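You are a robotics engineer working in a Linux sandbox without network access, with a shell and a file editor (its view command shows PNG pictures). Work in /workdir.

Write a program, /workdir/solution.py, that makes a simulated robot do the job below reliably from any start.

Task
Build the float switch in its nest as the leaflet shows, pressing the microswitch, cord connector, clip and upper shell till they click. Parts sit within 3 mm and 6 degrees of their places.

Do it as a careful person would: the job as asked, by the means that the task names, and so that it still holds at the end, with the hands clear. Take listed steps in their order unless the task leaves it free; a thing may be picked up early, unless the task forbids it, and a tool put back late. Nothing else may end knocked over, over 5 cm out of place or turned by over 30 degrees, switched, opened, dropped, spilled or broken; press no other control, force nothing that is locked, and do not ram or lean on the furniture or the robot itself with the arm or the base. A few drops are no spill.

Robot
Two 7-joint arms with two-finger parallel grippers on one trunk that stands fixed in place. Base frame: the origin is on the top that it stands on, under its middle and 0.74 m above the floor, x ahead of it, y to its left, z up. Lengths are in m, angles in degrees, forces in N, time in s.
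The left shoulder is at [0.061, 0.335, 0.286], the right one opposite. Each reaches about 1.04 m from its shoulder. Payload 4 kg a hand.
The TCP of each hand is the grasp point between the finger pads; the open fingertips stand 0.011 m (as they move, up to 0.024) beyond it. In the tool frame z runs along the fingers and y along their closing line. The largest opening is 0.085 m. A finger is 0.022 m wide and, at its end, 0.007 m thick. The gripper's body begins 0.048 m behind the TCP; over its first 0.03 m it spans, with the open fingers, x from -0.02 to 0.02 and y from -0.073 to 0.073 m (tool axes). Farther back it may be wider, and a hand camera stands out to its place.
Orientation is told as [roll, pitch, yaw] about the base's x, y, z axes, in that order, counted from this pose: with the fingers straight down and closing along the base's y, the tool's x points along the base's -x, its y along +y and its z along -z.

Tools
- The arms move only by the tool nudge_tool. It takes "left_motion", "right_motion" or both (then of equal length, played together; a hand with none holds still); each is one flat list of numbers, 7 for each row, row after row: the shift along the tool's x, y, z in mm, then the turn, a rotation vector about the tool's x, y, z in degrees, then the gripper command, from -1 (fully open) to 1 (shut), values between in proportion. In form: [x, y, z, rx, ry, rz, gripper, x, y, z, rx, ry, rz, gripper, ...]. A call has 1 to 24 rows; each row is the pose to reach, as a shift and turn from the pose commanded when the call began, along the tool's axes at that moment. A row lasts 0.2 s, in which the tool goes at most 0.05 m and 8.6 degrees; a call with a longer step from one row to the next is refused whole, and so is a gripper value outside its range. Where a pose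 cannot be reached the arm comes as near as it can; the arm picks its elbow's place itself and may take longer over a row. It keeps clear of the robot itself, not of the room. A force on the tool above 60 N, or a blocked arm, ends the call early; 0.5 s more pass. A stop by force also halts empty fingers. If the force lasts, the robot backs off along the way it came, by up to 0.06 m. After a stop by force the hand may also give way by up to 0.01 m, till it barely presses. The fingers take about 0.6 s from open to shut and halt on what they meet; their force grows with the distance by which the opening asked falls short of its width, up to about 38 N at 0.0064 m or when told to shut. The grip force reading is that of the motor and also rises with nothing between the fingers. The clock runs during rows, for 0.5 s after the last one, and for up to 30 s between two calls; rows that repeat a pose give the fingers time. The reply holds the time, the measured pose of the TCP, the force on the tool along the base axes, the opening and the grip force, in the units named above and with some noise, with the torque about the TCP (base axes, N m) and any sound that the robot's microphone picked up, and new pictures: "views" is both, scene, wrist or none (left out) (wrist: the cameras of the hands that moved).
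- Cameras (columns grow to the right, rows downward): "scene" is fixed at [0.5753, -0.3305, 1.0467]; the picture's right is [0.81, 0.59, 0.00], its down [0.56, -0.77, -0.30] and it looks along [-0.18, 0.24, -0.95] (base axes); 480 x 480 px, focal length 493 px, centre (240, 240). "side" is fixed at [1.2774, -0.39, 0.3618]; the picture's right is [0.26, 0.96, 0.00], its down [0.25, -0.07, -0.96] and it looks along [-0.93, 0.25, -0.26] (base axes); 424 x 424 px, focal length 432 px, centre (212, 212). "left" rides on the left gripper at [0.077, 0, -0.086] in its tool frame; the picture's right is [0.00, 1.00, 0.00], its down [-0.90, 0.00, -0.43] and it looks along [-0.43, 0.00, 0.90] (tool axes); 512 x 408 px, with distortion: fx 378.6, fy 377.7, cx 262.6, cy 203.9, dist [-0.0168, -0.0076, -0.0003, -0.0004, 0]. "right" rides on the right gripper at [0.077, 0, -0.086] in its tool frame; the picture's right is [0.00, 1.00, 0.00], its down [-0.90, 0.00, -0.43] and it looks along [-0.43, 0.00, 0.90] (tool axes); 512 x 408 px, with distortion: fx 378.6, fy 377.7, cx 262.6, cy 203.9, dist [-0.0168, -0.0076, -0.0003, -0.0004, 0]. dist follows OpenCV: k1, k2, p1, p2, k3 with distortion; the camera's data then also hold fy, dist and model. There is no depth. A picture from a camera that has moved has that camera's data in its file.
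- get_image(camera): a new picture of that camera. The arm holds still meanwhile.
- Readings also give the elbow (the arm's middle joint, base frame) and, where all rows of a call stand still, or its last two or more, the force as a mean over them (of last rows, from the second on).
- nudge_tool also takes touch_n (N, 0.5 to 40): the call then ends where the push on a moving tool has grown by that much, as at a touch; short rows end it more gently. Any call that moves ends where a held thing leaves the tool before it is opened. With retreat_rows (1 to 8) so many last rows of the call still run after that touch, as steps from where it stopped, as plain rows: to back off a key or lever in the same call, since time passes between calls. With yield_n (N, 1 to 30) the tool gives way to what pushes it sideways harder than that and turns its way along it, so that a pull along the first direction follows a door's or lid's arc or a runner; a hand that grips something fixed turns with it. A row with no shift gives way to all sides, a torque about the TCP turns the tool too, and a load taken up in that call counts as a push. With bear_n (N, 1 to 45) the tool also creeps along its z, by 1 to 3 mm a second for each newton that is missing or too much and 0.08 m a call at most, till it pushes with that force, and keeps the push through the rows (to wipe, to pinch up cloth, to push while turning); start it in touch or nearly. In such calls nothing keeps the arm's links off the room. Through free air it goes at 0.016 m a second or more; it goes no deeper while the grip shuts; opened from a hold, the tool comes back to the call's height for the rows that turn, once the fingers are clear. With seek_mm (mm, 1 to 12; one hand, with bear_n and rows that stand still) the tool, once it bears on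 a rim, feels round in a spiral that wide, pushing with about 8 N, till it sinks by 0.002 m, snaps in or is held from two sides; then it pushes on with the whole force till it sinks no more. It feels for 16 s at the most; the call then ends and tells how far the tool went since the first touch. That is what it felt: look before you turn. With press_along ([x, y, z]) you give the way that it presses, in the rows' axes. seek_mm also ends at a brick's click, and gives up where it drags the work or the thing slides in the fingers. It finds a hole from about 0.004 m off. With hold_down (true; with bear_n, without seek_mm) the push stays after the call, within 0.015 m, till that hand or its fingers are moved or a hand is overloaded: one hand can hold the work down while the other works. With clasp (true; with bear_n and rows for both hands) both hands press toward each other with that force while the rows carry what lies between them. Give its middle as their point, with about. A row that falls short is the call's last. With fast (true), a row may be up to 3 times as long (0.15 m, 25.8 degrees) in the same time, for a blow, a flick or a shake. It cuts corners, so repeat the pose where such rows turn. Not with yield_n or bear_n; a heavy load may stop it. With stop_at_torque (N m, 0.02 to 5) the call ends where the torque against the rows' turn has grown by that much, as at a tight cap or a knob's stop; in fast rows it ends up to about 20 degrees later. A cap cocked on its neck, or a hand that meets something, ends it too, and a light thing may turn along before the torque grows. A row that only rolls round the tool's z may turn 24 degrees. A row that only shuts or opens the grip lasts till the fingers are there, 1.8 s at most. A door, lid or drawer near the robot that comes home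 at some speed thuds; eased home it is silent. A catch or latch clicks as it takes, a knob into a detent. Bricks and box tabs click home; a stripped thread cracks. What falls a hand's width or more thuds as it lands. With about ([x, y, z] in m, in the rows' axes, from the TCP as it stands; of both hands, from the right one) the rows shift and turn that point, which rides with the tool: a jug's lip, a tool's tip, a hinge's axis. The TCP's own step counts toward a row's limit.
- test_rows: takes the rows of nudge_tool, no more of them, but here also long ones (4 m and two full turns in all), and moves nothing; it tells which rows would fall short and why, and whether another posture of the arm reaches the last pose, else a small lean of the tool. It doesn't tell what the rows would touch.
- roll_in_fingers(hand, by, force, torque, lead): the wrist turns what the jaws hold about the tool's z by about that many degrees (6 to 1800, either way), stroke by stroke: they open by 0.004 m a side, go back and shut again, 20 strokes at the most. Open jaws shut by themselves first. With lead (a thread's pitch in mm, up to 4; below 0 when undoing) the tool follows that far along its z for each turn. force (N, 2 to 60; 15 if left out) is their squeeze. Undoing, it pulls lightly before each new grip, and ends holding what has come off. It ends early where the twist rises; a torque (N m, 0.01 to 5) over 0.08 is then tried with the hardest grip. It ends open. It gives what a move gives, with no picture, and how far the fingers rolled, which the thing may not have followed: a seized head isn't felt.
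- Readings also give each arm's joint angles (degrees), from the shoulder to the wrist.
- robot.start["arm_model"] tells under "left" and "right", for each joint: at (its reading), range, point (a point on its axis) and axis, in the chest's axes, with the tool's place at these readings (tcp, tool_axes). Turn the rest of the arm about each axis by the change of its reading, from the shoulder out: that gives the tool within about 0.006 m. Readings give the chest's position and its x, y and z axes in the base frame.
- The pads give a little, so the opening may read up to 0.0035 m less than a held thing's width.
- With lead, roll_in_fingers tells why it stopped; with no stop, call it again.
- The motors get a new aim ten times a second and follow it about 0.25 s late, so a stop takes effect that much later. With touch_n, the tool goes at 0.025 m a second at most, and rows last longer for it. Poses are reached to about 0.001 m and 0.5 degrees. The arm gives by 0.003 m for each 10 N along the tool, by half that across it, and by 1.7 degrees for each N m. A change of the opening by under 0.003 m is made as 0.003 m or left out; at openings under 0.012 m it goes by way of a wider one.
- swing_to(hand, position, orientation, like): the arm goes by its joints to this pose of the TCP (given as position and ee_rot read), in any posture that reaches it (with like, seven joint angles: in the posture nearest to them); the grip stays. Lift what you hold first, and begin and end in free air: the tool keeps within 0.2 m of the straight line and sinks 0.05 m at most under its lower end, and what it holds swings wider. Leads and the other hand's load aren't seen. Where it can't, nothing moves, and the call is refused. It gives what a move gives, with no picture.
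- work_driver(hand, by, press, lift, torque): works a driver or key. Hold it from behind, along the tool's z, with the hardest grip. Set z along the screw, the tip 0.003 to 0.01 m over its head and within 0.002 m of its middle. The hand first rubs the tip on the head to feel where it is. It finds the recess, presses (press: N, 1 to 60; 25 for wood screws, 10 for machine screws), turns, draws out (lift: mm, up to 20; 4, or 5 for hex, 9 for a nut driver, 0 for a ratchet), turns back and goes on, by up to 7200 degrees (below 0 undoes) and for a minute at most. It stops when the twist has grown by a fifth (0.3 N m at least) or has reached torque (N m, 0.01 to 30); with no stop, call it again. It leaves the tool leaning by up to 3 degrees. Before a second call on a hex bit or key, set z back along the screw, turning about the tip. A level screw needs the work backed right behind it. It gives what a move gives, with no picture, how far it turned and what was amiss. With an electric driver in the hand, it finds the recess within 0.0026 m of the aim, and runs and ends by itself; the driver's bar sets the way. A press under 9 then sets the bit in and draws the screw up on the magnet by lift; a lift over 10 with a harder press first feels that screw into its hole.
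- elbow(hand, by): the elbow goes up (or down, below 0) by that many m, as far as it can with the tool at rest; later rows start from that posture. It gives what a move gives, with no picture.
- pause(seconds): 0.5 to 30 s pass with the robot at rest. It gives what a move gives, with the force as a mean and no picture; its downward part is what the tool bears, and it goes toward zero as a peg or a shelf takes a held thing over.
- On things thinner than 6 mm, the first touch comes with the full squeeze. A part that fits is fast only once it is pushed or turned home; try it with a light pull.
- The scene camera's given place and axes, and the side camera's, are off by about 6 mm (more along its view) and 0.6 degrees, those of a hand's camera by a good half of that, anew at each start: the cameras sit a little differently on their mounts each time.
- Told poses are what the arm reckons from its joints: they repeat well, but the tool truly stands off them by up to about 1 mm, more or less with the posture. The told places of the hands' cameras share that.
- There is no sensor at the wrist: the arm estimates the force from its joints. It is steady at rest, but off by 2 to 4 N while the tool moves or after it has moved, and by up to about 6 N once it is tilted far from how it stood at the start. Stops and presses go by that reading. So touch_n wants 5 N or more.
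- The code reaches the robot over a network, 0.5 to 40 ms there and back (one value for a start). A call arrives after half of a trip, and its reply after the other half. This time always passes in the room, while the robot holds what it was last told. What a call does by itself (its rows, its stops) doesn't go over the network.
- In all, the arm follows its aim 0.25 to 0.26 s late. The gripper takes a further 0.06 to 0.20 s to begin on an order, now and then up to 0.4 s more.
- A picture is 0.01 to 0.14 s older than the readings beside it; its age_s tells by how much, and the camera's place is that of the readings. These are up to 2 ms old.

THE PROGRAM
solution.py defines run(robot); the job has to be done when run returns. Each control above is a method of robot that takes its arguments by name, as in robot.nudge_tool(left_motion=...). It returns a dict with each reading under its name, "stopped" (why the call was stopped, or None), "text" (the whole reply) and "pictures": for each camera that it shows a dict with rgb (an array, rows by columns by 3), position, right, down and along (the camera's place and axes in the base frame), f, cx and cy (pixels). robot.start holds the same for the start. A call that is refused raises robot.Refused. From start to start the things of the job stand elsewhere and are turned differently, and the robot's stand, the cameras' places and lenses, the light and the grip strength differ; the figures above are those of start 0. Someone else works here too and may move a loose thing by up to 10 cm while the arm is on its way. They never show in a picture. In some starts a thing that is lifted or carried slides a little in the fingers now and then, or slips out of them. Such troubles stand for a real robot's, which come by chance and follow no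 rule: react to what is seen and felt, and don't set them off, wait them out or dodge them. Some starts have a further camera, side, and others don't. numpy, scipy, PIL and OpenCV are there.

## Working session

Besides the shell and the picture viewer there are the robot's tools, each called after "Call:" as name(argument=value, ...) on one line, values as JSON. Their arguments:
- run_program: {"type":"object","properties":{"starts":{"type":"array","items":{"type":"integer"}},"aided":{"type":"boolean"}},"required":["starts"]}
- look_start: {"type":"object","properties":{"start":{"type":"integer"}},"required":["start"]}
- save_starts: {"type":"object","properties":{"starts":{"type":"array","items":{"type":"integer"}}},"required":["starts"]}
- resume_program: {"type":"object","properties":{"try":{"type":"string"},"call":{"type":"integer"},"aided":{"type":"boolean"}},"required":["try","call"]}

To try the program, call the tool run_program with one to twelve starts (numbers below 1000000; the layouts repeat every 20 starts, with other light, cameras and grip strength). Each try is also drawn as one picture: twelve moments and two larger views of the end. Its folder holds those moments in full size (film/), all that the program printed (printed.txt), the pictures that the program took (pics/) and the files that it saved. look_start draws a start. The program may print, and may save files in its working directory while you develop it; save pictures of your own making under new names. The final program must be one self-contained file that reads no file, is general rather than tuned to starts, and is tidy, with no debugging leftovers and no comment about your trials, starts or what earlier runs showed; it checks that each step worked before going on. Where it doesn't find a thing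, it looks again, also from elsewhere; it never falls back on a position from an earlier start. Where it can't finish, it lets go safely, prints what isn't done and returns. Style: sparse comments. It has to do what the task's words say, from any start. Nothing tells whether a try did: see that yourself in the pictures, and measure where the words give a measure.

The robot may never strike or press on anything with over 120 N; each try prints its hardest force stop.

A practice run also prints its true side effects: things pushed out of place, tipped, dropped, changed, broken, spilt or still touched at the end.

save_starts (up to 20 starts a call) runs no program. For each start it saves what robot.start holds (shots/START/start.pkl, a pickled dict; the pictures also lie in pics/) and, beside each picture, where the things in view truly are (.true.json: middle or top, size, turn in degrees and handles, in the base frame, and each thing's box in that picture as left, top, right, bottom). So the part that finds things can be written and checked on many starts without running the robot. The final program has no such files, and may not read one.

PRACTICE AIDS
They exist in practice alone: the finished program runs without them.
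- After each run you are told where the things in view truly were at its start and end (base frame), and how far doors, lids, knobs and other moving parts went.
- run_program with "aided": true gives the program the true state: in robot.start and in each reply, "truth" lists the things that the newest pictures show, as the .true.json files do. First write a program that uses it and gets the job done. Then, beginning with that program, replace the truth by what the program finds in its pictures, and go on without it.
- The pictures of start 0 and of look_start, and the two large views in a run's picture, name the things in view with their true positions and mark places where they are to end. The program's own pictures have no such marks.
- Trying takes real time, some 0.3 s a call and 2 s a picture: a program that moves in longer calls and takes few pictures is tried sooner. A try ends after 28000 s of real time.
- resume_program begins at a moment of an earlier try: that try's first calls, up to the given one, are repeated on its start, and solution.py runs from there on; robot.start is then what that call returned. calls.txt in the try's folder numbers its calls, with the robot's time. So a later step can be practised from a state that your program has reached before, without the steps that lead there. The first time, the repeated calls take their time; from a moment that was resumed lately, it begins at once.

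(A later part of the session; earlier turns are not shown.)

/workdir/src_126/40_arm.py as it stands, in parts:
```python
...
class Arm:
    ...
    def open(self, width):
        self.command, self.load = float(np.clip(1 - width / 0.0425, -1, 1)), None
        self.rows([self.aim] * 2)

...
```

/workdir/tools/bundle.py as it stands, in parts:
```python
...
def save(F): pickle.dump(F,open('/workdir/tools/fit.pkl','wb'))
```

```bash
cd /workdir; cat src/25_parts.py; cat start0/pics/000_scene.json | head -60; ls start0/pics
```

```text
# ---------------------------------------------------------------- the job's things (mm)
# Each stands on z = 0 with +x toward the cord's end of the float.

SHELL = (-24.85, 26.35, 32.95, 17.9)
SIDES = (-1, 1)
REVERSIBLE = ('microswitch', 'cord connector', 'striker')


def nest_solids():
    return [box(-79.6, 89.6, -49.7, 49.7, 0.2, 7.2), box(58, 70.7, -7.7, 7.7, 7.8, 13.5),
            wall(SHELL, [(0.7, 7.8), (6.15, 7.8), (6.15, 12.7), (2.15, 12.7), (0.7, 10.8)])]


def lower_shell_solids():
    solids = [wall(SHELL, [(-3, 0), (0, 0), (0, 13.8), (-3, 13.8)], notch=5),
              loft([level(egg(SHELL, -0.5), 0.1), level(egg(SHELL, -0.5), 3.9)]),
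              box(15.2, 31, -12.85, 12.85, 3.9, 9.9), box(-44.4, -41.3, -8, 8, 3.9, 8.9)]
    for s in SIDES:
        solids += [box(-32.9, -6.9, s * 14, s * 17, 3.9, 8.9), box(5.7, 8.6, s * 5, s * 13, 3.9, 8.9),
                   loft([level(circle(26, s * 9.5, r, 12), z) for r, z in ((1.35, 9.9), (1.35, 15.3), (0.5, 17))])]
    return solids


def switch_solids():
    solids = [box(-7.85, 7.85, -13.85, 13.85, 0, 10.3), box(-10.4, -7.85, -2.9, 2.9, 2.7, 7.4)]
    for s in SIDES:
        solids += [box(7.85, 12, s * 2.7, s * 7.3, 4, 4.8),
                   loft([level(circle(3, s * 9.45, 1.95, 10), z) for z in (-0.02, 10.32)])]
    return solids


def connector_solids():
    sockets = [loft([np.insert(circle(s * 3.5, 8, 2.5, 10), 0, x, axis=1) for x in (14.5, 15.45)]) for s in SIDES]
    return [rounded_box(-2.55, 15, -7.9, 7.9, 0, 16, 1.8), box(-11.85, -2.6, -4.2, 4.2, 0, 16),
            box(-13.9, -11.85, -6.35, 6.35, 0, 16)] + sockets


def cage_solids():
    def flared(outline):
        return loft([level(outline(flare), z) for flare, z in ((0, 2.3), (0, 14.3), (1.1, 16))])
    solids = [box(-23, 23, -13.5, 13.5, 0, 2.3), flared(lambda f: oblong(-23, -19.5 - f, -11.1, 11.1))]
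    for s in SIDES:
        solids += [flared(lambda f: oblong(-23, 23, *sorted((s * (10 + f), s * 13.5)))),
                   flared(lambda f: oblong(19.4, 23, *sorted((s * (3.6 + f), s * 10))))]
    return solids


def striker_solids():
    return [box(-7.35, -2.55, -9.1, 9.1, 0.2, 19.7), box(-2.55, 7.8, -2.95, 2.95, 0.2, 19.7)]


def clip_solids():
    solids = [box(-22.9, 22.9, -13.35, 13.35, 13.1, 15.6)]
    for s in SIDES:
        solids += [box(-12, 12, s * 13.9, s * 16.7, 0, 16), box(-22.9, 22.9, s * 10.4, s * 13.35, 4.5, 13.1),
                   box(23.35, 26, s * 4.4, s * 10, 0, 16), box(-26, -23.35, s * 4.4, s * 10, 0, 16)]
    return solids


def upper_shell_solids():
    shape = (-24.9, 28.95, 32.8, 20.4)
    dome = [level(egg(shape, 7.8 * (math.cos(a) - 1)), 20 + 8.7 * math.sin(a)) for a in np.radians(range(0, 91, 15))]
    rim = [(-5.4, 4.2), (-1.4, 4.2), (-1.4, 0), (0, 0), (0, 13), (-5.4, 13)]
    return [wall(shape, rim, notch=4.9), loft([level(egg(shape), 13)] + dome)]


class Part:
    """A part: how it looks, how it is held and where it belongs.

    place is its x and z in the lower shell, grip the x of the fingertips and their usual and greatest height,
    colour its mean over a disc of radius core, press the x at which a part that snaps is pushed home,
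    way the x and z from its place at which it has the most room on the way down, release how far over its place
    it is let go and slack how far off it may sit. The striker is left 1.3 mm short of the cage's end wall,
    which would kick it back at any jolt, and so has less slack. The upper shell comes down behind the clip
    and moves forward before it reaches the connector.
    """

    def __init__(self, name, model, place, grip, width, colour, core, press=None, way=(), release=-0.5, slack=2.4,
                 turns=(0,)):
        self.name, self.model, self.turns, self.release, self.slack = name, model, turns, release * MM, slack * MM
        self.place = shift(place[0] * MM, 0, place[1] * MM)
        self.grip_x, self.grip_z, self.grip_limit = np.multiply(grip, MM)
        self.width, self.core, self.colour = width * MM, core * MM, np.array(colour)
        self.way = np.array([*way, (0, release)]) * MM
        self.press = None if press is None else np.array([press * MM, 0, model.high[2]])
        self.radius = np.linalg.norm(model.vertices[:, :2], axis=1).max()
        self.round, self.vivid = isinstance(model, MirrorBall), np.linalg.norm(colour[1:]) > 0.5
        self.least = 0.18 if self.round else 0.4
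        self.flip = shift(z=model.low[2] + model.high[2]) @ turn(x=180) if name in REVERSIBLE else None
        self.half_turn = shift(*model.middle) @ turn(z=180) @ shift(*-model.middle)
        self.printed, self.small = name == 'microswitch', self.radius < 0.035 and not self.round
        self.pose, self.spot, self.top = None, None, UP
        self.loose, self.astray, self.misses, self.steps = press is not None, False, 0, 0

    def lose(self, spot):
        """From now on the part may lie anyhow, somewhere near a spot."""
        self.pose, self.spot, self.top, self.astray = None, spot * [1, 1, 0], UP, True

    def lies(self):
        """All the ways in which it can rest on the bench, with its middle over the origin."""
        return [np.eye(4)] if self.round else [turn(z=yaw) @ T for T in self.model.lies for yaw in range(0, 360, 12)]

    def distinct(self, hits, most, apart):
        """The poses of the first hits that differ from each other by some degrees or stand elsewhere."""
        kept, middle = [], np.r_[self.model.middle, 1]
        for _, T in hits[:400]:
            twins = [T] if self.flip is None else [T, T @ self.flip]
            if len(kept) < most and all(min(angle(twin, S) for twin in twins) > apart
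                                        or np.linalg.norm((T - S) @ middle) > 0.008 for S in kept):
                kept.append(T)
        return kept

    def mismatch(self, colour, in_nest=False):
        """How far a colour is from its own; in the nest the light is dimmer and bluer."""
        strength, off = np.linalg.norm(self.colour[1:]), colour - self.colour
        slack = np.array([0.09 + 0.25 * strength, 0.015 + 0.22 * strength, 0.015 + 0.22 * strength])
        return (((off - in_nest * np.clip(off, [-0.5, 0, 0], [0, 0, 0.06])) / slack) ** 2).sum(-1)


def leaflet_parts():
    """The parts in the leaflet's order."""
    return [
        Part('lower shell', Model(lower_shell_solids()), place=(0, 0), release=-2,
             grip=(-24, 6.5, 10), width=52, colour=(-0.3, -0.5, 0.66), core=17),
        Part('microswitch', Model(switch_solids()), place=(23, 10), press=1,
             grip=(0, 5, 6.5), width=28, colour=(-0.42, 0.11, 0.07), core=9),
        Part('cord connector', Model(connector_solids()), place=(56.3, 6), press=-6, way=[(-0.8, 5), (0, 2.5)],
             grip=(8.5, 4, 11), width=16, colour=(-0.18, 0.05, 0.12), core=7),
        Part('ball cage', Model(cage_solids()), place=(-17.8, 4.2), release=-2,
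             grip=(0, 10.8, 12), width=27, colour=(0.2, 0.08, 0.04), core=14),
        Part('striker', Model(striker_solids()), place=(2.5, 6.6), way=[(-1.3, 5), (0, 2.5)], release=-2, slack=1.1,
             grip=(-5, 14.5, 15.5), width=18, colour=(-0.25, -0.6, -0.32), core=5),
        Part('steel ball', MirrorBall(9.5), place=(-21, 6.6), release=7.5, slack=1.3, turns=range(0, 180, 20),
             grip=(0, 7, 8.3), width=19, colour=(0.25, 0.07, 0.08), core=5),
        Part('clip', Model(clip_solids()), place=(-17.8, 16), press=0, release=1.5, turns=(0, 180),
             grip=(0, 5, 11), width=33, colour=(0.1, 0.27, -1.15), core=12),
        Part('upper shell', Model(upper_shell_solids(), seam=13), place=(0, 9.5), press=0,
             way=[(-2.2, 15), (-0.7, 11.5), (-0.7, 5), (0, 2.5)],
             grip=(-24, 6, 15), width=57, colour=(-0.05, 1.0, 0.03), core=17)]


# ---------------------------------------------------------------- the gripper (mm, tool frame)

CAMERA = shift(0.0768, 0, -0.0861) @ turn(y=-25.49) @ turn(z=90)


def tip_reach(width):
    """How far the fingertips stand beyond the TCP at an opening (m)."""
    return math.sqrt(0.05715 ** 2 - (width / 2 - 0.0056) ** 2) - 0.03255


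def pad_model(width):
    half, tip = width / 2 / MM, tip_reach(width) / MM
    a = np.radians(range(0, 91, 30))
    side = np.vstack([[(11, tip - 37.5)], np.c_[6 + 5 * np.cos(a), tip - 5 + 5 * np.sin(a)]])
    outline = np.vstack([side, side[::-1] * [-1, 1]])
    return Model([loft([np.insert(outline, 1, y, axis=1) for y in sorted((s * (half + y0), s * (half + y1)))[::-1]])
                  for s in SIDES for y0, y1 in ((0, 1.55), (1.55, 6.6))])


def finger_model(width):
    """Blocks that cover the fingers, to tell what they hide."""
    half, tip = width / 2 / MM, tip_reach(width) / MM
    return Model([box(-x, x, s * half, s * (half + y), tip - z0, tip - z1) for s in SIDES
                  for x, y, z0, z1 in ((11, 6.6, 38, 0), (8, 15, 45, 6), (14, 42, 75, 39))])


def finger_points(width):
    """Points on the leading faces of the fingers."""
    half, tip = width / 2, tip_reach(width)
    return np.array([(x * MM, s * (half + y * MM), tip - z * MM) for s in SIDES
                     for xs, ys, z in ((11, (0, 6.6), 0), (8, (11, 15), 7), (14, (20, 31, 42), 39))
                     for x in np.linspace(-xs, xs, 5) for y in ys])


{"position": [0.5753, -0.3305, 1.0467], "right": [0.8091, 0.5876, 0.0], "down": [0.5608, -0.7722, -0.2987], "along": [-0.1756, 0.2417, -0.9543], "f": 492.6, "cx": 240.0, "cy": 240.0, "age_s": 0.065}000_left.json
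000_left.png
000_right.json
000_right.png
000_scene.json
000_scene.png
000_side.json
000_side.png
```

View /workdir/start0/pics/000_scene.png

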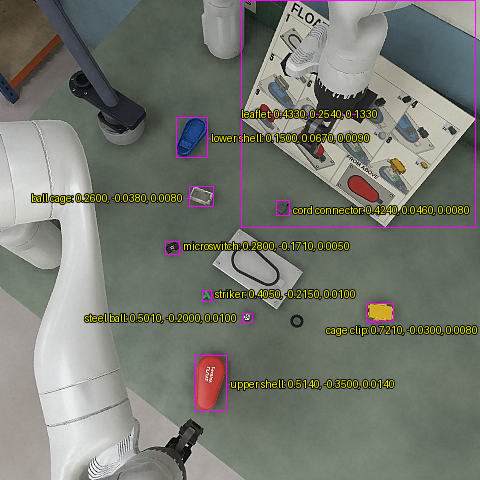

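Call:
run_program(starts=[281,282,283,284,285,286,287,288,289,290,291,292])

```text
start 281: the program ran to its end; ended at 435 s after 268 calls; force stops 0; side effects: none; picture: runs/128_start281/film.png
truly, at the start (base frame, m): lower shell middle [0.41, 0.081, 0.009], turned 147.0 degrees; ball cage middle [0.294, -0.182, 0.008], turned 87.0 degrees; striker middle [0.281, -0.077, 0.01], turned 38.0 degrees; steel ball middle [0.616, -0.081, 0.01], turned -126.0 degrees; microswitch middle [0.184, -0.176, 0.005], turned 151.0 degrees; cord connector middle [0.528, 0.001, 0.008], turned -111.0 degrees; cage clip middle [0.734, -0.087, 0.008], turned 59.0 degrees; upper shell middle [0.399, -0.247, 0.014], turned 166.0 degrees; leaflet middle [0.417, 0.258, 0.133], turned 3.0 degrees
truly, at the end (base frame, m): lower shell middle [0.452, -0.1, 0.017], turned 0.0 degrees; ball cage middle [0.435, -0.1, 0.02], turned 0.0 degrees; striker middle [0.456, -0.1, 0.025], turned -1.0 degrees; steel ball middle [0.432, -0.101, 0.024], turned -127.0 degrees; microswitch middle [0.475, -0.1, 0.023], turned 0.0 degrees; cord connector middle [0.51, -0.1, 0.022], turned -1.0 degrees; cage clip middle [0.435, -0.1, 0.032], turned 180.0 degrees; upper shell middle [0.452, -0.1, 0.032], turned -1.0 degrees
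The float switch is built.

start 282: the program ran to its end; ended at 348 s after 245 calls; force stops 0; side effects: none; picture: runs/128_start282/film.png
truly, at the start (base frame, m): lower shell middle [0.35, -0.112, 0.009], turned -92.0 degrees; ball cage middle [0.387, 0.141, 0.008], turned -87.0 degrees; striker middle [0.209, 0.006, 0.01], turned -44.0 degrees; steel ball middle [0.564, 0.045, 0.01], turned -83.0 degrees; microswitch middle [0.273, -0.054, 0.005], turned 0.0 degrees; cord connector middle [0.524, 0.041, 0.008], turned -58.0 degrees; cage clip middle [0.723, 0.064, 0.008], turned -30.0 degrees; upper shell middle [0.7, -0.053, 0.014], turned 21.0 degrees; leaflet middle [0.498, 0.31, 0.133], turned -5.0 degrees
truly, at the end (base frame, m): lower shell middle [0.502, -0.05, 0.017], turned 0.0 degrees; ball cage middle [0.485, -0.05, 0.02], turned 0.0 degrees; striker middle [0.506, -0.051, 0.025], turned 0.0 degrees; steel ball middle [0.481, -0.05, 0.024], turned -82.0 degrees; microswitch middle [0.524, -0.05, 0.023], turned 0.0 degrees; cord connector middle [0.56, -0.05, 0.022], turned -1.0 degrees; cage clip middle [0.485, -0.05, 0.032], turned 0.0 degrees; upper shell middle [0.502, -0.05, 0.032], turned 0.0 degrees
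The float switch is built.

start 283: the program ran to its end; ended at 360 s after 248 calls; force stops 0; side effects: none; picture: runs/128_start283/film.png
truly, at the start (base frame, m): lower shell middle [0.366, -0.175, 0.009], turned -130.0 degrees; ball cage middle [0.321, -0.013, 0.008], turned -74.0 degrees; striker middle [0.319, 0.103, 0.01], turned -34.0 degrees; steel ball middle [0.739, 0.13, 0.01], turned -36.0 degrees; microswitch middle [0.38, -0.06, 0.005], turned 35.0 degrees; cord connector middle [0.524, -0.183, 0.008], turned 55.0 degrees; cage clip middle [0.537, 0.112, 0.008], turned 80.0 degrees; upper shell middle [0.639, 0.064, 0.014], turned 91.0 degrees; leaflet middle [0.592, 0.299, 0.133], turned -4.0 degrees
truly, at the end (base frame, m): lower shell middle [0.502, -0.051, 0.017], turned 0.0 degrees; ball cage middle [0.485, -0.051, 0.02], turned 1.0 degrees; striker middle [0.506, -0.051, 0.025], turned -1.0 degrees; steel ball middle [0.48, -0.051, 0.024], turned -74.0 degrees; microswitch middle [0.524, -0.051, 0.023], turned 1.0 degrees; cord connector middle [0.56, -0.051, 0.022], turned 0.0 degrees; cage clip middle [0.485, -0.051, 0.032], turned 1.0 degrees; upper shell middle [0.502, -0.051, 0.032], turned 0.0 degrees
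The float switch is built.

start 284: the program ran to its end; ended at 498 s after 316 calls; force stops 0; side effects: none; picture: runs/128_start284/film.png
truly, at the start (base frame, m): lower shell middle [0.324, -0.122, 0.009], turned -131.0 degrees; ball cage middle [0.33, 0.086, 0.008], turned 59.0 degrees; striker middle [0.371, -0.033, 0.01], turned -122.0 degrees; steel ball middle [0.641, -0.205, 0.01], turned -66.0 degrees; microswitch middle [0.496, -0.167, 0.005], turned 162.0 degrees; cord connector middle [0.553, -0.14, 0.008], turned 41.0 degrees; cage clip middle [0.668, 0.072, 0.008], turned 80.0 degrees; upper shell middle [0.414, 0.084, 0.014], turned -93.0 degrees; leaflet middle [0.404, 0.276, 0.133], turned -6.0 degrees
truly, at the end (base frame, m): lower shell middle [0.502, -0.05, 0.017], turned -1.0 degrees; ball cage middle [0.484, -0.05, 0.02], turned -1.0 degrees; striker middle [0.505, -0.05, 0.025], turned 0.0 degrees; steel ball middle [0.481, -0.05, 0.024], turned -26.0 degrees; microswitch middle [0.524, -0.05, 0.023], turned 0.0 degrees; cord connector middle [0.56, -0.051, 0.022], turned -1.0 degrees; cage clip middle [0.484, -0.05, 0.032], turned 0.0 degrees; upper shell middle [0.502, -0.05, 0.032], turned -1.0 degrees
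Trouble: the striker slipped out of the fingers
The float switch is built.

start 285: the program ran to its end; ended at 503 s after 299 calls; force stops 0; side effects: none; picture: runs/128_start285/film.png
truly, at the start (base frame, m): lower shell middle [0.007, -0.187, 0.009], turned 12.0 degrees; ball cage middle [0.406, -0.355, 0.008], turned 54.0 degrees; striker middle [0.128, -0.214, 0.01], turned 89.0 degrees; steel ball middle [0.228, -0.368, 0.01], turned -153.0 degrees; microswitch middle [0.268, -0.091, 0.005], turned -126.0 degrees; cord connector middle [0.501, -0.311, 0.008], turned 19.0 degrees; cage clip middle [0.365, -0.154, 0.008], turned 108.0 degrees; upper shell middle [0.296, -0.534, 0.014], turned 110.0 degrees; leaflet middle [0.544, -0.04, 0.133], turned -53.0 degrees
truly, at the end (base frame, m): lower shell middle [0.284, -0.284, 0.017], turned -45.0 degrees; ball cage middle [0.272, -0.272, 0.02], turned -45.0 degrees; striker middle [0.287, -0.287, 0.025], turned -45.0 degrees; steel ball middle [0.269, -0.269, 0.024], turned -177.0 degrees; microswitch middle [0.3, -0.3, 0.023], turned -45.0 degrees; cord connector middle [0.326, -0.325, 0.022], turned -45.0 degrees; cage clip middle [0.272, -0.272, 0.032], turned 135.0 degrees; upper shell middle [0.284, -0.284, 0.032], turned -45.0 degrees
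Trouble: the microswitch is not as it was seen
The float switch is built.

start 286: the program ran to its end; ended at 491 s after 288 calls; force stops 0; side effects: none; picture: runs/128_start286/film.png
truly, at the start (base frame, m): lower shell middle [0.236, 0.009, 0.009], turned -178.0 degrees; ball cage middle [0.338, -0.026, 0.008], turned -172.0 degrees; striker middle [0.258, -0.158, 0.01], turned -166.0 degrees; steel ball middle [0.606, 0.062, 0.01], turned -115.0 degrees; microswitch middle [0.328, 0.138, 0.005], turned 106.0 degrees; cord connector middle [0.605, -0.143, 0.008], turned -151.0 degrees; cage clip middle [0.399, -0.219, 0.008], turned 163.0 degrees; upper shell middle [0.809, -0.122, 0.014], turned -49.0 degrees; leaflet middle [0.594, 0.275, 0.133], turned 19.0 degrees
truly, at the end (base frame, m): lower shell middle [0.502, -0.05, 0.017], turned 0.0 degrees; ball cage middle [0.484, -0.05, 0.02], turned 1.0 degrees; striker middle [0.505, -0.05, 0.025], turned 0.0 degrees; steel ball middle [0.481, -0.05, 0.024], turned -114.0 degrees; microswitch middle [0.524, -0.05, 0.023], turned 0.0 degrees; cord connector middle [0.56, -0.049, 0.022], turned 0.0 degrees; cage clip middle [0.484, -0.05, 0.032], turned -179.0 degrees; upper shell middle [0.502, -0.05, 0.032], turned 1.0 degrees
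The float switch is built.

start 287: the program ran to its end; ended at 389 s after 257 calls; force stops 0; side effects: none; picture: runs/128_start287/film.png
truly, at the start (base frame, m): lower shell middle [0.163, 0.049, 0.009], turned 22.0 degrees; ball cage middle [0.17, -0.044, 0.008], turned 35.0 degrees; striker middle [0.189, -0.11, 0.01], turned 60.0 degrees; steel ball middle [0.422, 0.036, 0.01], turned 54.0 degrees; microswitch middle [0.099, 0.134, 0.005], turned -166.0 degrees; cord connector middle [0.385, -0.237, 0.008], turned -70.0 degrees; cage clip middle [0.121, -0.172, 0.008], turned 24.0 degrees; upper shell middle [0.435, -0.084, 0.014], turned -114.0 degrees; leaflet middle [0.639, -0.073, 0.133], turned -87.0 degrees
truly, at the end (base frame, m): lower shell middle [0.3, -0.052, 0.017], turned -90.0 degrees; ball cage middle [0.3, -0.034, 0.02], turned -90.0 degrees; striker middle [0.3, -0.055, 0.025], turned -90.0 degrees; steel ball middle [0.3, -0.031, 0.024], turned 45.0 degrees; microswitch middle [0.3, -0.075, 0.023], turned -90.0 degrees; cord connector middle [0.301, -0.11, 0.022], turned -89.0 degrees; cage clip middle [0.3, -0.034, 0.032], turned 90.0 degrees; upper shell middle [0.3, -0.052, 0.032], turned -90.0 degrees
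The float switch is built.

start 288: the program ran to its end; ended at 491 s after 284 calls; force stops 0; side effects: none; picture: runs/128_start288/film.png
truly, at the start (base frame, m): lower shell middle [0.147, -0.121, 0.009], turned -99.0 degrees; ball cage middle [0.419, 0.028, 0.008], turned 77.0 degrees; striker middle [0.272, -0.134, 0.01], turned 108.0 degrees; steel ball middle [0.472, -0.055, 0.01], turned -112.0 degrees; microswitch middle [0.081, -0.164, 0.005], turned -112.0 degrees; cord connector middle [0.31, 0.033, 0.008], turned 69.0 degrees; cage clip middle [0.508, 0.067, 0.008], turned 62.0 degrees; upper shell middle [0.406, -0.206, 0.014], turned -16.0 degrees; leaflet middle [0.42, 0.278, 0.133], turned 11.0 degrees
truly, at the end (base frame, m): lower shell middle [0.302, -0.05, 0.017], turned 0.0 degrees; ball cage middle [0.285, -0.05, 0.02], turned 0.0 degrees; striker middle [0.305, -0.05, 0.025], turned 0.0 degrees; steel ball middle [0.282, -0.05, 0.024], turned -92.0 degrees; microswitch middle [0.325, -0.05, 0.023], turned 0.0 degrees; cord connector middle [0.36, -0.05, 0.022], turned 0.0 degrees; cage clip middle [0.285, -0.05, 0.032], turned 0.0 degrees; upper shell middle [0.302, -0.05, 0.032], turned 0.0 degrees
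Trouble: the lower shell is not as it was seen
Trouble: the ball cage slipped out of the fingers
The float switch is built.

start 289: the program ran to its end; ended at 454 s after 287 calls; force stops 0; side effects: none; picture: runs/128_start289/film.png
truly, at the start (base frame, m): lower shell middle [0.504, -0.241, 0.009], turned 126.0 degrees; ball cage middle [0.555, 0.078, 0.008], turned -6.0 degrees; striker middle [0.375, -0.085, 0.01], turned -69.0 degrees; steel ball middle [0.677, 0.06, 0.01], turned 129.0 degrees; microswitch middle [0.31, -0.132, 0.005], turned 109.0 degrees; cord connector middle [0.44, 0.091, 0.008], turned -137.0 degrees; cage clip middle [0.348, 0.07, 0.008], turned -179.0 degrees; upper shell middle [0.745, -0.131, 0.014], turned -144.0 degrees; leaflet middle [0.419, 0.281, 0.133], turned -3.0 degrees
truly, at the end (base frame, m): lower shell middle [0.502, -0.05, 0.017], turned 0.0 degrees; ball cage middle [0.485, -0.05, 0.02], turned 0.0 degrees; striker middle [0.505, -0.049, 0.025], turned 0.0 degrees; steel ball middle [0.481, -0.05, 0.024], turned 129.0 degrees; microswitch middle [0.525, -0.05, 0.023], turned 0.0 degrees; cord connector middle [0.56, -0.05, 0.022], turned 0.0 degrees; cage clip middle [0.485, -0.05, 0.032], turned -179.0 degrees; upper shell middle [0.502, -0.05, 0.032], turned 0.0 degrees
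The float switch is built.

start 290: the program ran to its end; ended at 379 s after 247 calls; force stops 0; side effects: none; picture: runs/128_start290/film.png
truly, at the start (base frame, m): lower shell middle [0.419, -0.272, 0.009], turned 52.0 degrees; ball cage middle [0.341, -0.119, 0.008], turned -131.0 degrees; striker middle [0.573, -0.243, 0.01], turned -49.0 degrees; steel ball middle [0.362, -0.034, 0.01], turned 143.0 degrees; microswitch middle [0.347, 0.017, 0.005], turned -108.0 degrees; cord connector middle [0.508, 0.103, 0.008], turned -127.0 degrees; cage clip middle [0.571, 0.132, 0.008], turned -149.0 degrees; upper shell middle [0.646, 0.026, 0.014], turned -164.0 degrees; leaflet middle [0.495, 0.282, 0.133], turned 2.0 degrees
truly, at the end (base frame, m): lower shell middle [0.452, -0.05, 0.017], turned 0.0 degrees; ball cage middle [0.435, -0.05, 0.02], turned 0.0 degrees; striker middle [0.454, -0.05, 0.025], turned 0.0 degrees; steel ball middle [0.431, -0.049, 0.024], turned 145.0 degrees; microswitch middle [0.474, -0.05, 0.023], turned 1.0 degrees; cord connector middle [0.51, -0.05, 0.022], turned 0.0 degrees; cage clip middle [0.435, -0.05, 0.032], turned 180.0 degrees; upper shell middle [0.452, -0.05, 0.032], turned 0.0 degrees
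The float switch is built.

start 291: the program ran to its end; ended at 429 s after 268 calls; force stops 0; side effects: none; picture: runs/128_start291/film.png
truly, at the start (base frame, m): lower shell middle [0.148, -0.037, 0.009], turned 17.0 degrees; ball cage middle [0.41, -0.188, 0.008], turned -98.0 degrees; striker middle [0.365, 0.165, 0.01], turned -84.0 degrees; steel ball middle [0.426, 0.037, 0.01], turned -87.0 degrees; microswitch middle [0.488, 0.064, 0.005], turned -58.0 degrees; cord connector middle [0.64, -0.213, 0.008], turned 23.0 degrees; cage clip middle [0.298, -0.176, 0.008], turned 52.0 degrees; upper shell middle [0.638, -0.002, 0.014], turned 47.0 degrees; leaflet middle [0.393, 0.312, 0.133], turned -6.0 degrees
truly, at the end (base frame, m): lower shell middle [0.402, -0.05, 0.017], turned 0.0 degrees; ball cage middle [0.384, -0.05, 0.02], turned 0.0 degrees; striker middle [0.405, -0.05, 0.025], turned -1.0 degrees; steel ball middle [0.38, -0.049, 0.024], turned -107.0 degrees; microswitch middle [0.424, -0.05, 0.023], turned 0.0 degrees; cord connector middle [0.46, -0.05, 0.022], turned 0.0 degrees; cage clip middle [0.384, -0.05, 0.032], turned 0.0 degrees; upper shell middle [0.402, -0.05, 0.032], turned 0.0 degrees
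The float switch is built.

start 292: the program ran to its end; ended at 492 s after 296 calls; force stops 0; side effects: none; picture: runs/128_start292/film.png
truly, at the start (base frame, m): lower shell middle [0.138, -0.203, 0.009], turned -117.0 degrees; ball cage middle [0.449, -0.228, 0.008], turned -19.0 degrees; striker middle [0.379, 0.117, 0.01], turned -3.0 degrees; steel ball middle [0.262, -0.474, 0.01], turned 11.0 degrees; microswitch middle [0.317, 0.034, 0.005], turned 127.0 degrees; cord connector middle [0.345, -0.281, 0.008], turned 117.0 degrees; cage clip middle [0.213, 0.026, 0.008], turned 60.0 degrees; upper shell middle [0.416, -0.097, 0.014], turned 70.0 degrees; leaflet middle [0.653, -0.168, 0.133], turned -72.0 degrees
truly, at the end (base frame, m): lower shell middle [0.3, -0.153, 0.017], turned -90.0 degrees; ball cage middle [0.3, -0.135, 0.02], turned -90.0 degrees; steel ball middle [0.299, -0.132, 0.024], turned 59.0 degrees; microswitch middle [0.3, -0.175, 0.023], turned -90.0 degrees; cord connector middle [0.3, -0.211, 0.022], turned -91.0 degrees; cage clip middle [0.3, -0.135, 0.032], turned 89.0 degrees; upper shell middle [0.3, -0.153, 0.032], turned -90.0 degrees
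Trouble: the striker slipped out of the fingers
The float switch is built.
```

```bash
cd /workdir; ls runs/128_start292/pics | wc -l; ls runs/128_start292/pics | grep png | tail -32 | tr '\n' ' '; python3 - <<'E'
import glob
from PIL import Image, ImageDraw
f=sorted(glob.glob('/workdir/runs/128_start292/pics/*.png'))[-24:]
W=Image.new('RGB',(6*320,4*255))
for i,p in enumerate(f):
    im=Image.open(p).convert('RGB').resize((320,255)); ImageDraw.Draw(im).text((3,3),p.split('/')[-1],fill=(255,255,0)); W.paste(im,(i%6*320,i//6*255))
W.save('/workdir/view/s292_last.png')
E
```

```text
202
227_right.png 230_right.png 232_right.png 235_right.png 237_right.png 241_right.png 243_right.png 245_right.png 247_right.png 250_right.png 253_right.png 263_right.png 265_right.png 268_right.png 271_right.png 274_right.png 276_right.png 278_right.png 280_right.png 282_right.png 285_right.png 289_right.png 300_right.png 304_right.png 306_right.png 309_right.png 311_right.png 313_right.png 316_right.png 318_right.png 322_right.png 325_right.png 
```

View /workdir/view/s292_last.png

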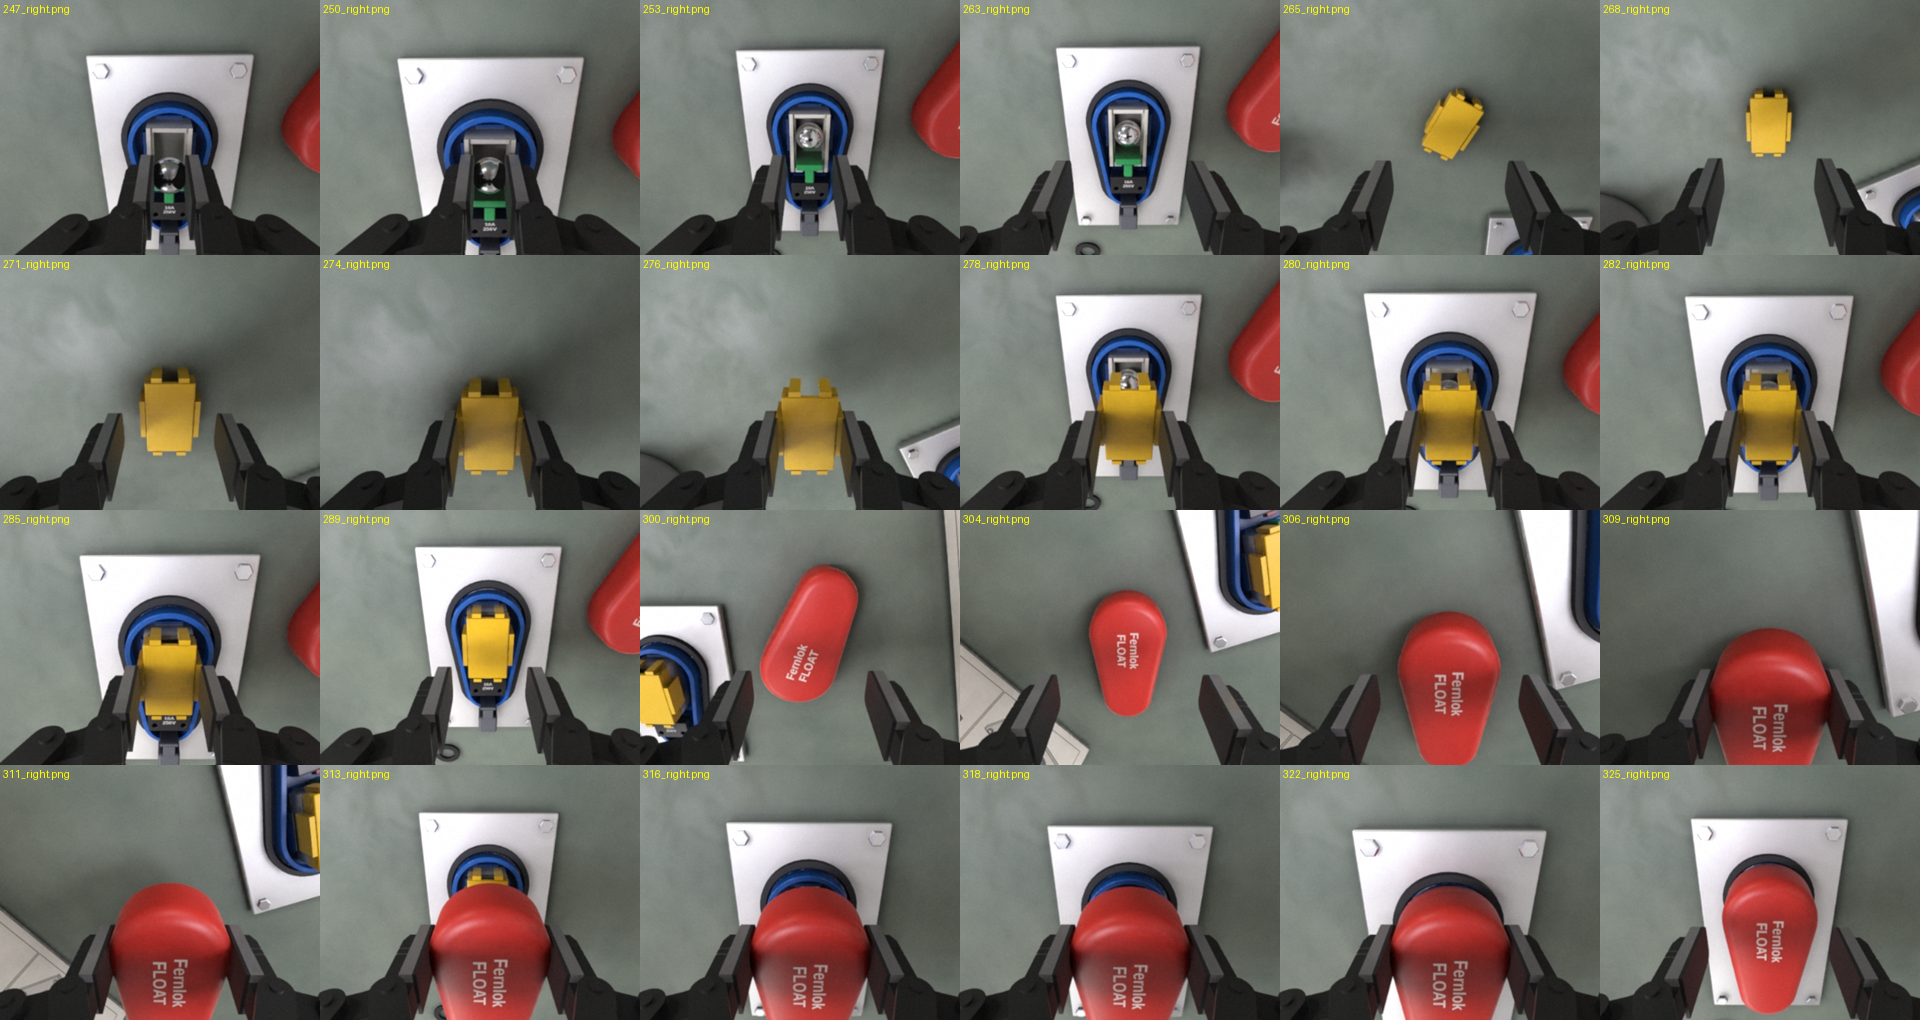

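Call:
run_program(starts=[293,294,295,296,297,298,299,300,301,302,303,304])

```text
start 293: the program ran to its end; ended at 388 s after 242 calls; force stops 0; side effects: none; picture: runs/129_start293/film.png
truly, at the start (base frame, m): lower shell middle [0.205, -0.054, 0.009], turned 39.0 degrees; ball cage middle [0.423, -0.169, 0.008], turned 173.0 degrees; striker middle [0.498, 0.039, 0.01], turned 77.0 degrees; steel ball middle [0.535, -0.177, 0.01], turned 5.0 degrees; microswitch middle [0.43, 0.089, 0.005], turned 129.0 degrees; cord connector middle [0.308, -0.059, 0.008], turned 164.0 degrees; cage clip middle [0.623, 0.032, 0.008], turned -50.0 degrees; upper shell middle [0.322, -0.212, 0.014], turned 157.0 degrees; leaflet middle [0.468, 0.313, 0.133], turned 8.0 degrees
truly, at the end (base frame, m): lower shell middle [0.452, -0.05, 0.017], turned 0.0 degrees; ball cage middle [0.435, -0.049, 0.02], turned 0.0 degrees; striker middle [0.455, -0.049, 0.025], turned 0.0 degrees; steel ball middle [0.431, -0.049, 0.024], turned 4.0 degrees; microswitch middle [0.475, -0.05, 0.023], turned -1.0 degrees; cord connector middle [0.51, -0.05, 0.022], turned -1.0 degrees; cage clip middle [0.435, -0.049, 0.032], turned 0.0 degrees; upper shell middle [0.452, -0.05, 0.032], turned 0.0 degrees
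The float switch is built.

start 294: the program ran to its end; ended at 457 s after 280 calls; force stops 0; side effects: none; picture: runs/129_start294/film.png
truly, at the start (base frame, m): lower shell middle [0.333, -0.12, 0.009], turned 136.0 degrees; ball cage middle [0.175, -0.073, 0.008], turned -61.0 degrees; striker middle [0.651, 0.001, 0.01], turned 92.0 degrees; steel ball middle [0.726, -0.235, 0.01], turned -139.0 degrees; microswitch middle [0.539, -0.152, 0.005], turned -144.0 degrees; cord connector middle [0.526, -0.218, 0.008], turned 38.0 degrees; cage clip middle [0.375, 0.062, 0.008], turned 57.0 degrees; upper shell middle [0.754, -0.021, 0.014], turned 97.0 degrees; leaflet middle [0.472, 0.294, 0.133], turned -6.0 degrees
truly, at the end (base frame, m): lower shell middle [0.502, -0.05, 0.017], turned 0.0 degrees; ball cage middle [0.484, -0.05, 0.02], turned 0.0 degrees; striker middle [0.503, -0.05, 0.025], turned 3.0 degrees; steel ball middle [0.48, -0.051, 0.024], turned -100.0 degrees; microswitch middle [0.524, -0.05, 0.023], turned 0.0 degrees; cord connector middle [0.56, -0.05, 0.022], turned 0.0 degrees; cage clip middle [0.484, -0.05, 0.032], turned 0.0 degrees; upper shell middle [0.502, -0.05, 0.032], turned 0.0 degrees
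Trouble: something lies under the upper shell
The float switch is built.

start 295: the program ran to its end; ended at 677 s after 335 calls; force stops 0; side effects: none; picture: runs/129_start295/film.png
truly, at the start (base frame, m): lower shell middle [0.294, -0.111, 0.009], turned 132.0 degrees; ball cage middle [0.295, -0.383, 0.008], turned -80.0 degrees; striker middle [0.412, -0.199, 0.01], turned 49.0 degrees; steel ball middle [0.392, -0.329, 0.01], turned 20.0 degrees; microswitch middle [0.125, -0.1, 0.005], turned -22.0 degrees; cord connector middle [0.424, -0.392, 0.008], turned -27.0 degrees; cage clip middle [0.18, -0.315, 0.008], turned 138.0 degrees; upper shell middle [0.512, -0.293, 0.014], turned 62.0 degrees; leaflet middle [0.497, 0.011, 0.133], turned -39.0 degrees
truly, at the end (base frame, m): lower shell middle [0.214, -0.214, 0.017], turned -45.0 degrees; ball cage middle [0.201, -0.202, 0.02], turned -45.0 degrees; striker middle [0.216, -0.217, 0.025], turned -45.0 degrees; steel ball middle [0.198, -0.2, 0.025], turned 170.0 degrees; microswitch middle [0.229, -0.23, 0.023], turned -45.0 degrees; cord connector middle [0.255, -0.255, 0.022], turned -45.0 degrees; cage clip middle [0.201, -0.202, 0.032], turned 135.0 degrees; upper shell middle [0.512, -0.294, 0.014], turned 62.0 degrees
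Trouble: no room for the upper shell
Trouble: no room for the upper shell
Trouble: no room for the upper shell
Trouble: no room for the upper shell
Trouble: no room for the upper shell
Trouble: no room for the upper shell
Trouble: no room for the upper shell
Trouble: no room for the upper shell
Trouble: no room for the upper shell
Trouble: no room for the upper shell
Trouble: no room for the upper shell
Trouble: no room for the upper shell
Trouble: no room for the upper shell
Trouble: no room for the upper shell
Trouble: no room for the upper shell
Trouble: no room for the upper shell
Trouble: no room for the upper shell
Not done: upper shell

start 296: the program ran to its end; ended at 409 s after 261 calls; force stops 0; side effects: none; picture: runs/129_start296/film.png
truly, at the start (base frame, m): lower shell middle [0.122, -0.034, 0.009], turned -33.0 degrees; ball cage middle [0.518, 0.071, 0.008], turned -35.0 degrees; striker middle [0.266, 0.011, 0.01], turned 175.0 degrees; steel ball middle [0.34, 0.066, 0.01], turned -15.0 degrees; microswitch middle [0.205, 0.11, 0.005], turned 5.0 degrees; cord connector middle [0.5, -0.227, 0.008], turned -11.0 degrees; cage clip middle [0.253, -0.083, 0.008], turned 26.0 degrees; upper shell middle [0.641, -0.102, 0.014], turned 105.0 degrees; leaflet middle [0.395, 0.26, 0.133], turned 3.0 degrees
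truly, at the end (base frame, m): lower shell middle [0.402, -0.05, 0.017], turned -1.0 degrees; ball cage middle [0.384, -0.049, 0.02], turned -1.0 degrees; striker middle [0.406, -0.049, 0.025], turned -1.0 degrees; steel ball middle [0.381, -0.049, 0.024], turned -27.0 degrees; microswitch middle [0.425, -0.05, 0.023], turned -1.0 degrees; cord connector middle [0.46, -0.051, 0.022], turned 0.0 degrees; cage clip middle [0.384, -0.049, 0.032], turned 0.0 degrees; upper shell middle [0.402, -0.05, 0.032], turned -1.0 degrees
Trouble: the steel ball slipped out of the fingers
The float switch is built.

start 297: the program ran to its end; ended at 523 s after 308 calls; force stops 0; side effects: none; picture: runs/129_start297/film.png
truly, at the start (base frame, m): lower shell middle [0.237, -0.215, 0.009], turned -153.0 degrees; ball cage middle [0.228, -0.037, 0.008], turned 174.0 degrees; striker middle [0.246, 0.037, 0.01], turned 39.0 degrees; steel ball middle [0.603, -0.134, 0.01], turned -58.0 degrees; microswitch middle [0.188, 0.02, 0.005], turned 32.0 degrees; cord connector middle [0.335, -0.267, 0.008], turned -166.0 degrees; cage clip middle [0.464, -0.175, 0.008], turned -143.0 degrees; upper shell middle [0.488, 0.031, 0.014], turned -61.0 degrees; leaflet middle [0.425, 0.257, 0.133], turned -8.0 degrees
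truly, at the end (base frame, m): lower shell middle [0.402, -0.1, 0.017], turned 0.0 degrees; ball cage middle [0.385, -0.1, 0.02], turned 0.0 degrees; striker middle [0.405, -0.1, 0.025], turned 0.0 degrees; steel ball middle [0.381, -0.1, 0.024], turned -58.0 degrees; cord connector middle [0.46, -0.1, 0.022], turned -1.0 degrees; cage clip middle [0.385, -0.1, 0.032], turned 180.0 degrees; upper shell middle [0.402, -0.1, 0.032], turned 0.0 degrees
Trouble: the lower shell is not as it was seen
Trouble: the ball cage slipped out of the fingers
The float switch is built.

start 298: the program ran to its end; ended at 352 s after 236 calls; force stops 0; side effects: none; picture: runs/129_start298/film.png
truly, at the start (base frame, m): lower shell middle [0.419, 0.093, 0.009], turned -31.0 degrees; ball cage middle [0.41, -0.292, 0.008], turned 68.0 degrees; striker middle [0.361, 0.008, 0.01], turned -75.0 degrees; steel ball middle [0.172, -0.244, 0.01], turned 32.0 degrees; microswitch middle [0.243, 0.118, 0.005], turned -42.0 degrees; cord connector middle [0.301, 0.018, 0.008], turned 66.0 degrees; cage clip middle [0.201, 0.056, 0.008], turned 124.0 degrees; upper shell middle [0.314, -0.427, 0.014], turned 11.0 degrees; leaflet middle [0.652, -0.093, 0.133], turned -84.0 degrees
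truly, at the end (base frame, m): lower shell middle [0.3, -0.152, 0.017], turned -90.0 degrees; ball cage middle [0.3, -0.135, 0.02], turned -90.0 degrees; striker middle [0.3, -0.155, 0.025], turned -91.0 degrees; steel ball middle [0.301, -0.132, 0.024], turned 163.0 degrees; microswitch middle [0.3, -0.175, 0.023], turned -89.0 degrees; cord connector middle [0.3, -0.21, 0.022], turned -90.0 degrees; cage clip middle [0.3, -0.135, 0.032], turned 90.0 degrees; upper shell middle [0.3, -0.152, 0.032], turned -90.0 degrees
The float switch is built.

start 299: the program ran to its end; ended at 385 s after 250 calls; force stops 0; side effects: none; picture: runs/129_start299/film.png
truly, at the start (base frame, m): lower shell middle [0.384, -0.19, 0.009], turned -65.0 degrees; ball cage middle [0.294, -0.211, 0.008], turned -40.0 degrees; striker middle [0.474, -0.254, 0.01], turned -18.0 degrees; steel ball middle [0.57, 0.016, 0.01], turned -27.0 degrees; microswitch middle [0.554, 0.079, 0.005], turned -58.0 degrees; cord connector middle [0.608, -0.203, 0.008], turned 94.0 degrees; cage clip middle [0.23, -0.009, 0.008], turned 26.0 degrees; upper shell middle [0.662, -0.059, 0.014], turned 115.0 degrees; leaflet middle [0.558, 0.25, 0.133], turned 11.0 degrees
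truly, at the end (base frame, m): lower shell middle [0.502, -0.1, 0.017], turned 0.0 degrees; ball cage middle [0.484, -0.1, 0.02], turned 0.0 degrees; striker middle [0.505, -0.1, 0.025], turned 1.0 degrees; steel ball middle [0.481, -0.099, 0.024], turned -26.0 degrees; microswitch middle [0.524, -0.1, 0.023], turned 0.0 degrees; cord connector middle [0.56, -0.099, 0.022], turned 0.0 degrees; cage clip middle [0.484, -0.1, 0.032], turned 0.0 degrees; upper shell middle [0.502, -0.1, 0.032], turned 0.0 degrees
The float switch is built.

start 300: the program ran to its end; ended at 438 s after 264 calls; force stops 0; side effects: none; picture: runs/129_start300/film.png
truly, at the start (base frame, m): lower shell middle [0.15, 0.067, 0.009], turned -81.0 degrees; ball cage middle [0.26, -0.038, 0.008], turned 13.0 degrees; striker middle [0.405, -0.215, 0.01], turned -114.0 degrees; steel ball middle [0.501, -0.2, 0.01], turned -26.0 degrees; microswitch middle [0.28, -0.171, 0.005], turned 154.0 degrees; cord connector middle [0.424, 0.046, 0.008], turned -91.0 degrees; cage clip middle [0.721, -0.03, 0.008], turned 28.0 degrees; upper shell middle [0.514, -0.35, 0.014], turned -64.0 degrees; leaflet middle [0.433, 0.254, 0.133], turned -5.0 degrees
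truly, at the end (base frame, m): lower shell middle [0.452, -0.1, 0.017], turned 0.0 degrees; ball cage middle [0.435, -0.1, 0.02], turned 0.0 degrees; striker middle [0.456, -0.1, 0.025], turned 0.0 degrees; steel ball middle [0.431, -0.1, 0.024], turned -6.0 degrees; microswitch middle [0.474, -0.1, 0.023], turned 0.0 degrees; cord connector middle [0.51, -0.1, 0.022], turned 0.0 degrees; cage clip middle [0.435, -0.1, 0.032], turned 180.0 degrees; upper shell middle [0.452, -0.1, 0.032], turned 0.0 degrees
The float switch is built.

start 301: the program ran to its end; ended at 424 s after 261 calls; force stops 0; side effects: none; picture: runs/129_start301/film.png
truly, at the start (base frame, m): lower shell middle [0.41, 0.081, 0.009], turned 147.0 degrees; ball cage middle [0.294, -0.182, 0.008], turned 87.0 degrees; striker middle [0.281, -0.077, 0.01], turned 38.0 degrees; steel ball middle [0.616, -0.081, 0.01], turned -126.0 degrees; microswitch middle [0.184, -0.176, 0.005], turned 151.0 degrees; cord connector middle [0.528, 0.001, 0.008], turned -111.0 degrees; cage clip middle [0.734, -0.087, 0.008], turned 59.0 degrees; upper shell middle [0.399, -0.247, 0.014], turned 166.0 degrees; leaflet middle [0.417, 0.258, 0.133], turned 3.0 degrees
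truly, at the end (base frame, m): lower shell middle [0.452, -0.1, 0.017], turned 0.0 degrees; ball cage middle [0.434, -0.1, 0.02], turned 0.0 degrees; striker middle [0.454, -0.099, 0.025], turned 0.0 degrees; steel ball middle [0.431, -0.1, 0.024], turned -126.0 degrees; microswitch middle [0.474, -0.1, 0.023], turned 0.0 degrees; cord connector middle [0.51, -0.1, 0.022], turned -1.0 degrees; cage clip middle [0.434, -0.1, 0.032], turned 0.0 degrees; upper shell middle [0.452, -0.1, 0.032], turned 0.0 degrees
Trouble: the upper shell slipped out of the fingers
The float switch is built.

start 302: the program ran to its end; ended at 346 s after 239 calls; force stops 0; side effects: none; picture: runs/129_start302/film.png
truly, at the start (base frame, m): lower shell middle [0.35, -0.112, 0.009], turned -92.0 degrees; ball cage middle [0.387, 0.141, 0.008], turned -87.0 degrees; striker middle [0.209, 0.006, 0.01], turned -44.0 degrees; steel ball middle [0.564, 0.045, 0.01], turned -83.0 degrees; microswitch middle [0.273, -0.054, 0.005], turned 0.0 degrees; cord connector middle [0.524, 0.041, 0.008], turned -58.0 degrees; cage clip middle [0.723, 0.064, 0.008], turned -30.0 degrees; upper shell middle [0.7, -0.053, 0.014], turned 21.0 degrees; leaflet middle [0.498, 0.31, 0.133], turned -5.0 degrees
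truly, at the end (base frame, m): lower shell middle [0.502, -0.05, 0.017], turned 0.0 degrees; ball cage middle [0.484, -0.05, 0.02], turned 0.0 degrees; striker middle [0.505, -0.05, 0.025], turned 0.0 degrees; steel ball middle [0.481, -0.05, 0.024], turned -82.0 degrees; microswitch middle [0.524, -0.05, 0.023], turned 0.0 degrees; cord connector middle [0.56, -0.049, 0.022], turned 4.0 degrees; cage clip middle [0.484, -0.05, 0.032], turned 0.0 degrees; upper shell middle [0.502, -0.05, 0.032], turned 0.0 degrees
The float switch is built.

start 303: the program ran to its end; ended at 376 s after 251 calls; force stops 0; side effects: none; picture: runs/129_start303/film.png
truly, at the start (base frame, m): lower shell middle [0.366, -0.175, 0.009], turned -130.0 degrees; ball cage middle [0.321, -0.013, 0.008], turned -74.0 degrees; striker middle [0.319, 0.103, 0.01], turned -34.0 degrees; steel ball middle [0.739, 0.13, 0.01], turned -36.0 degrees; microswitch middle [0.38, -0.06, 0.005], turned 35.0 degrees; cord connector middle [0.524, -0.183, 0.008], turned 55.0 degrees; cage clip middle [0.537, 0.112, 0.008], turned 80.0 degrees; upper shell middle [0.639, 0.064, 0.014], turned 91.0 degrees; leaflet middle [0.592, 0.299, 0.133], turned -4.0 degrees
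truly, at the end (base frame, m): lower shell middle [0.502, -0.05, 0.017], turned 0.0 degrees; ball cage middle [0.484, -0.05, 0.02], turned 0.0 degrees; striker middle [0.504, -0.05, 0.025], turned 0.0 degrees; steel ball middle [0.48, -0.05, 0.024], turned -77.0 degrees; microswitch middle [0.524, -0.05, 0.023], turned 0.0 degrees; cord connector middle [0.56, -0.05, 0.022], turned -1.0 degrees; cage clip middle [0.484, -0.05, 0.032], turned 0.0 degrees; upper shell middle [0.502, -0.05, 0.032], turned 0.0 degrees
Trouble: the cord connector is not as it was seen
The float switch is built.

start 304: the program ran to its end; ended at 420 s after 276 calls; force stops 0; side effects: none; picture: runs/129_start304/film.png
truly, at the start (base frame, m): lower shell middle [0.324, -0.122, 0.009], turned -131.0 degrees; ball cage middle [0.33, 0.086, 0.008], turned 59.0 degrees; striker middle [0.371, -0.033, 0.01], turned -122.0 degrees; steel ball middle [0.641, -0.205, 0.01], turned -66.0 degrees; microswitch middle [0.496, -0.166, 0.005], turned 162.0 degrees; cord connector middle [0.553, -0.14, 0.008], turned 41.0 degrees; cage clip middle [0.668, 0.073, 0.008], turned 80.0 degrees; upper shell middle [0.414, 0.084, 0.014], turned -93.0 degrees; leaflet middle [0.404, 0.276, 0.133], turned -6.0 degrees
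truly, at the end (base frame, m): lower shell middle [0.502, -0.05, 0.017], turned 1.0 degrees; ball cage middle [0.484, -0.05, 0.02], turned 0.0 degrees; striker middle [0.504, -0.049, 0.025], turned 0.0 degrees; steel ball middle [0.48, -0.05, 0.024], turned -26.0 degrees; microswitch middle [0.524, -0.05, 0.023], turned 1.0 degrees; cord connector middle [0.56, -0.049, 0.022], turned 0.0 degrees; cage clip middle [0.484, -0.05, 0.032], turned 0.0 degrees; upper shell middle [0.502, -0.05, 0.032], turned 1.0 degrees
Trouble: the microswitch is not as it was seen
The float switch is built.
```

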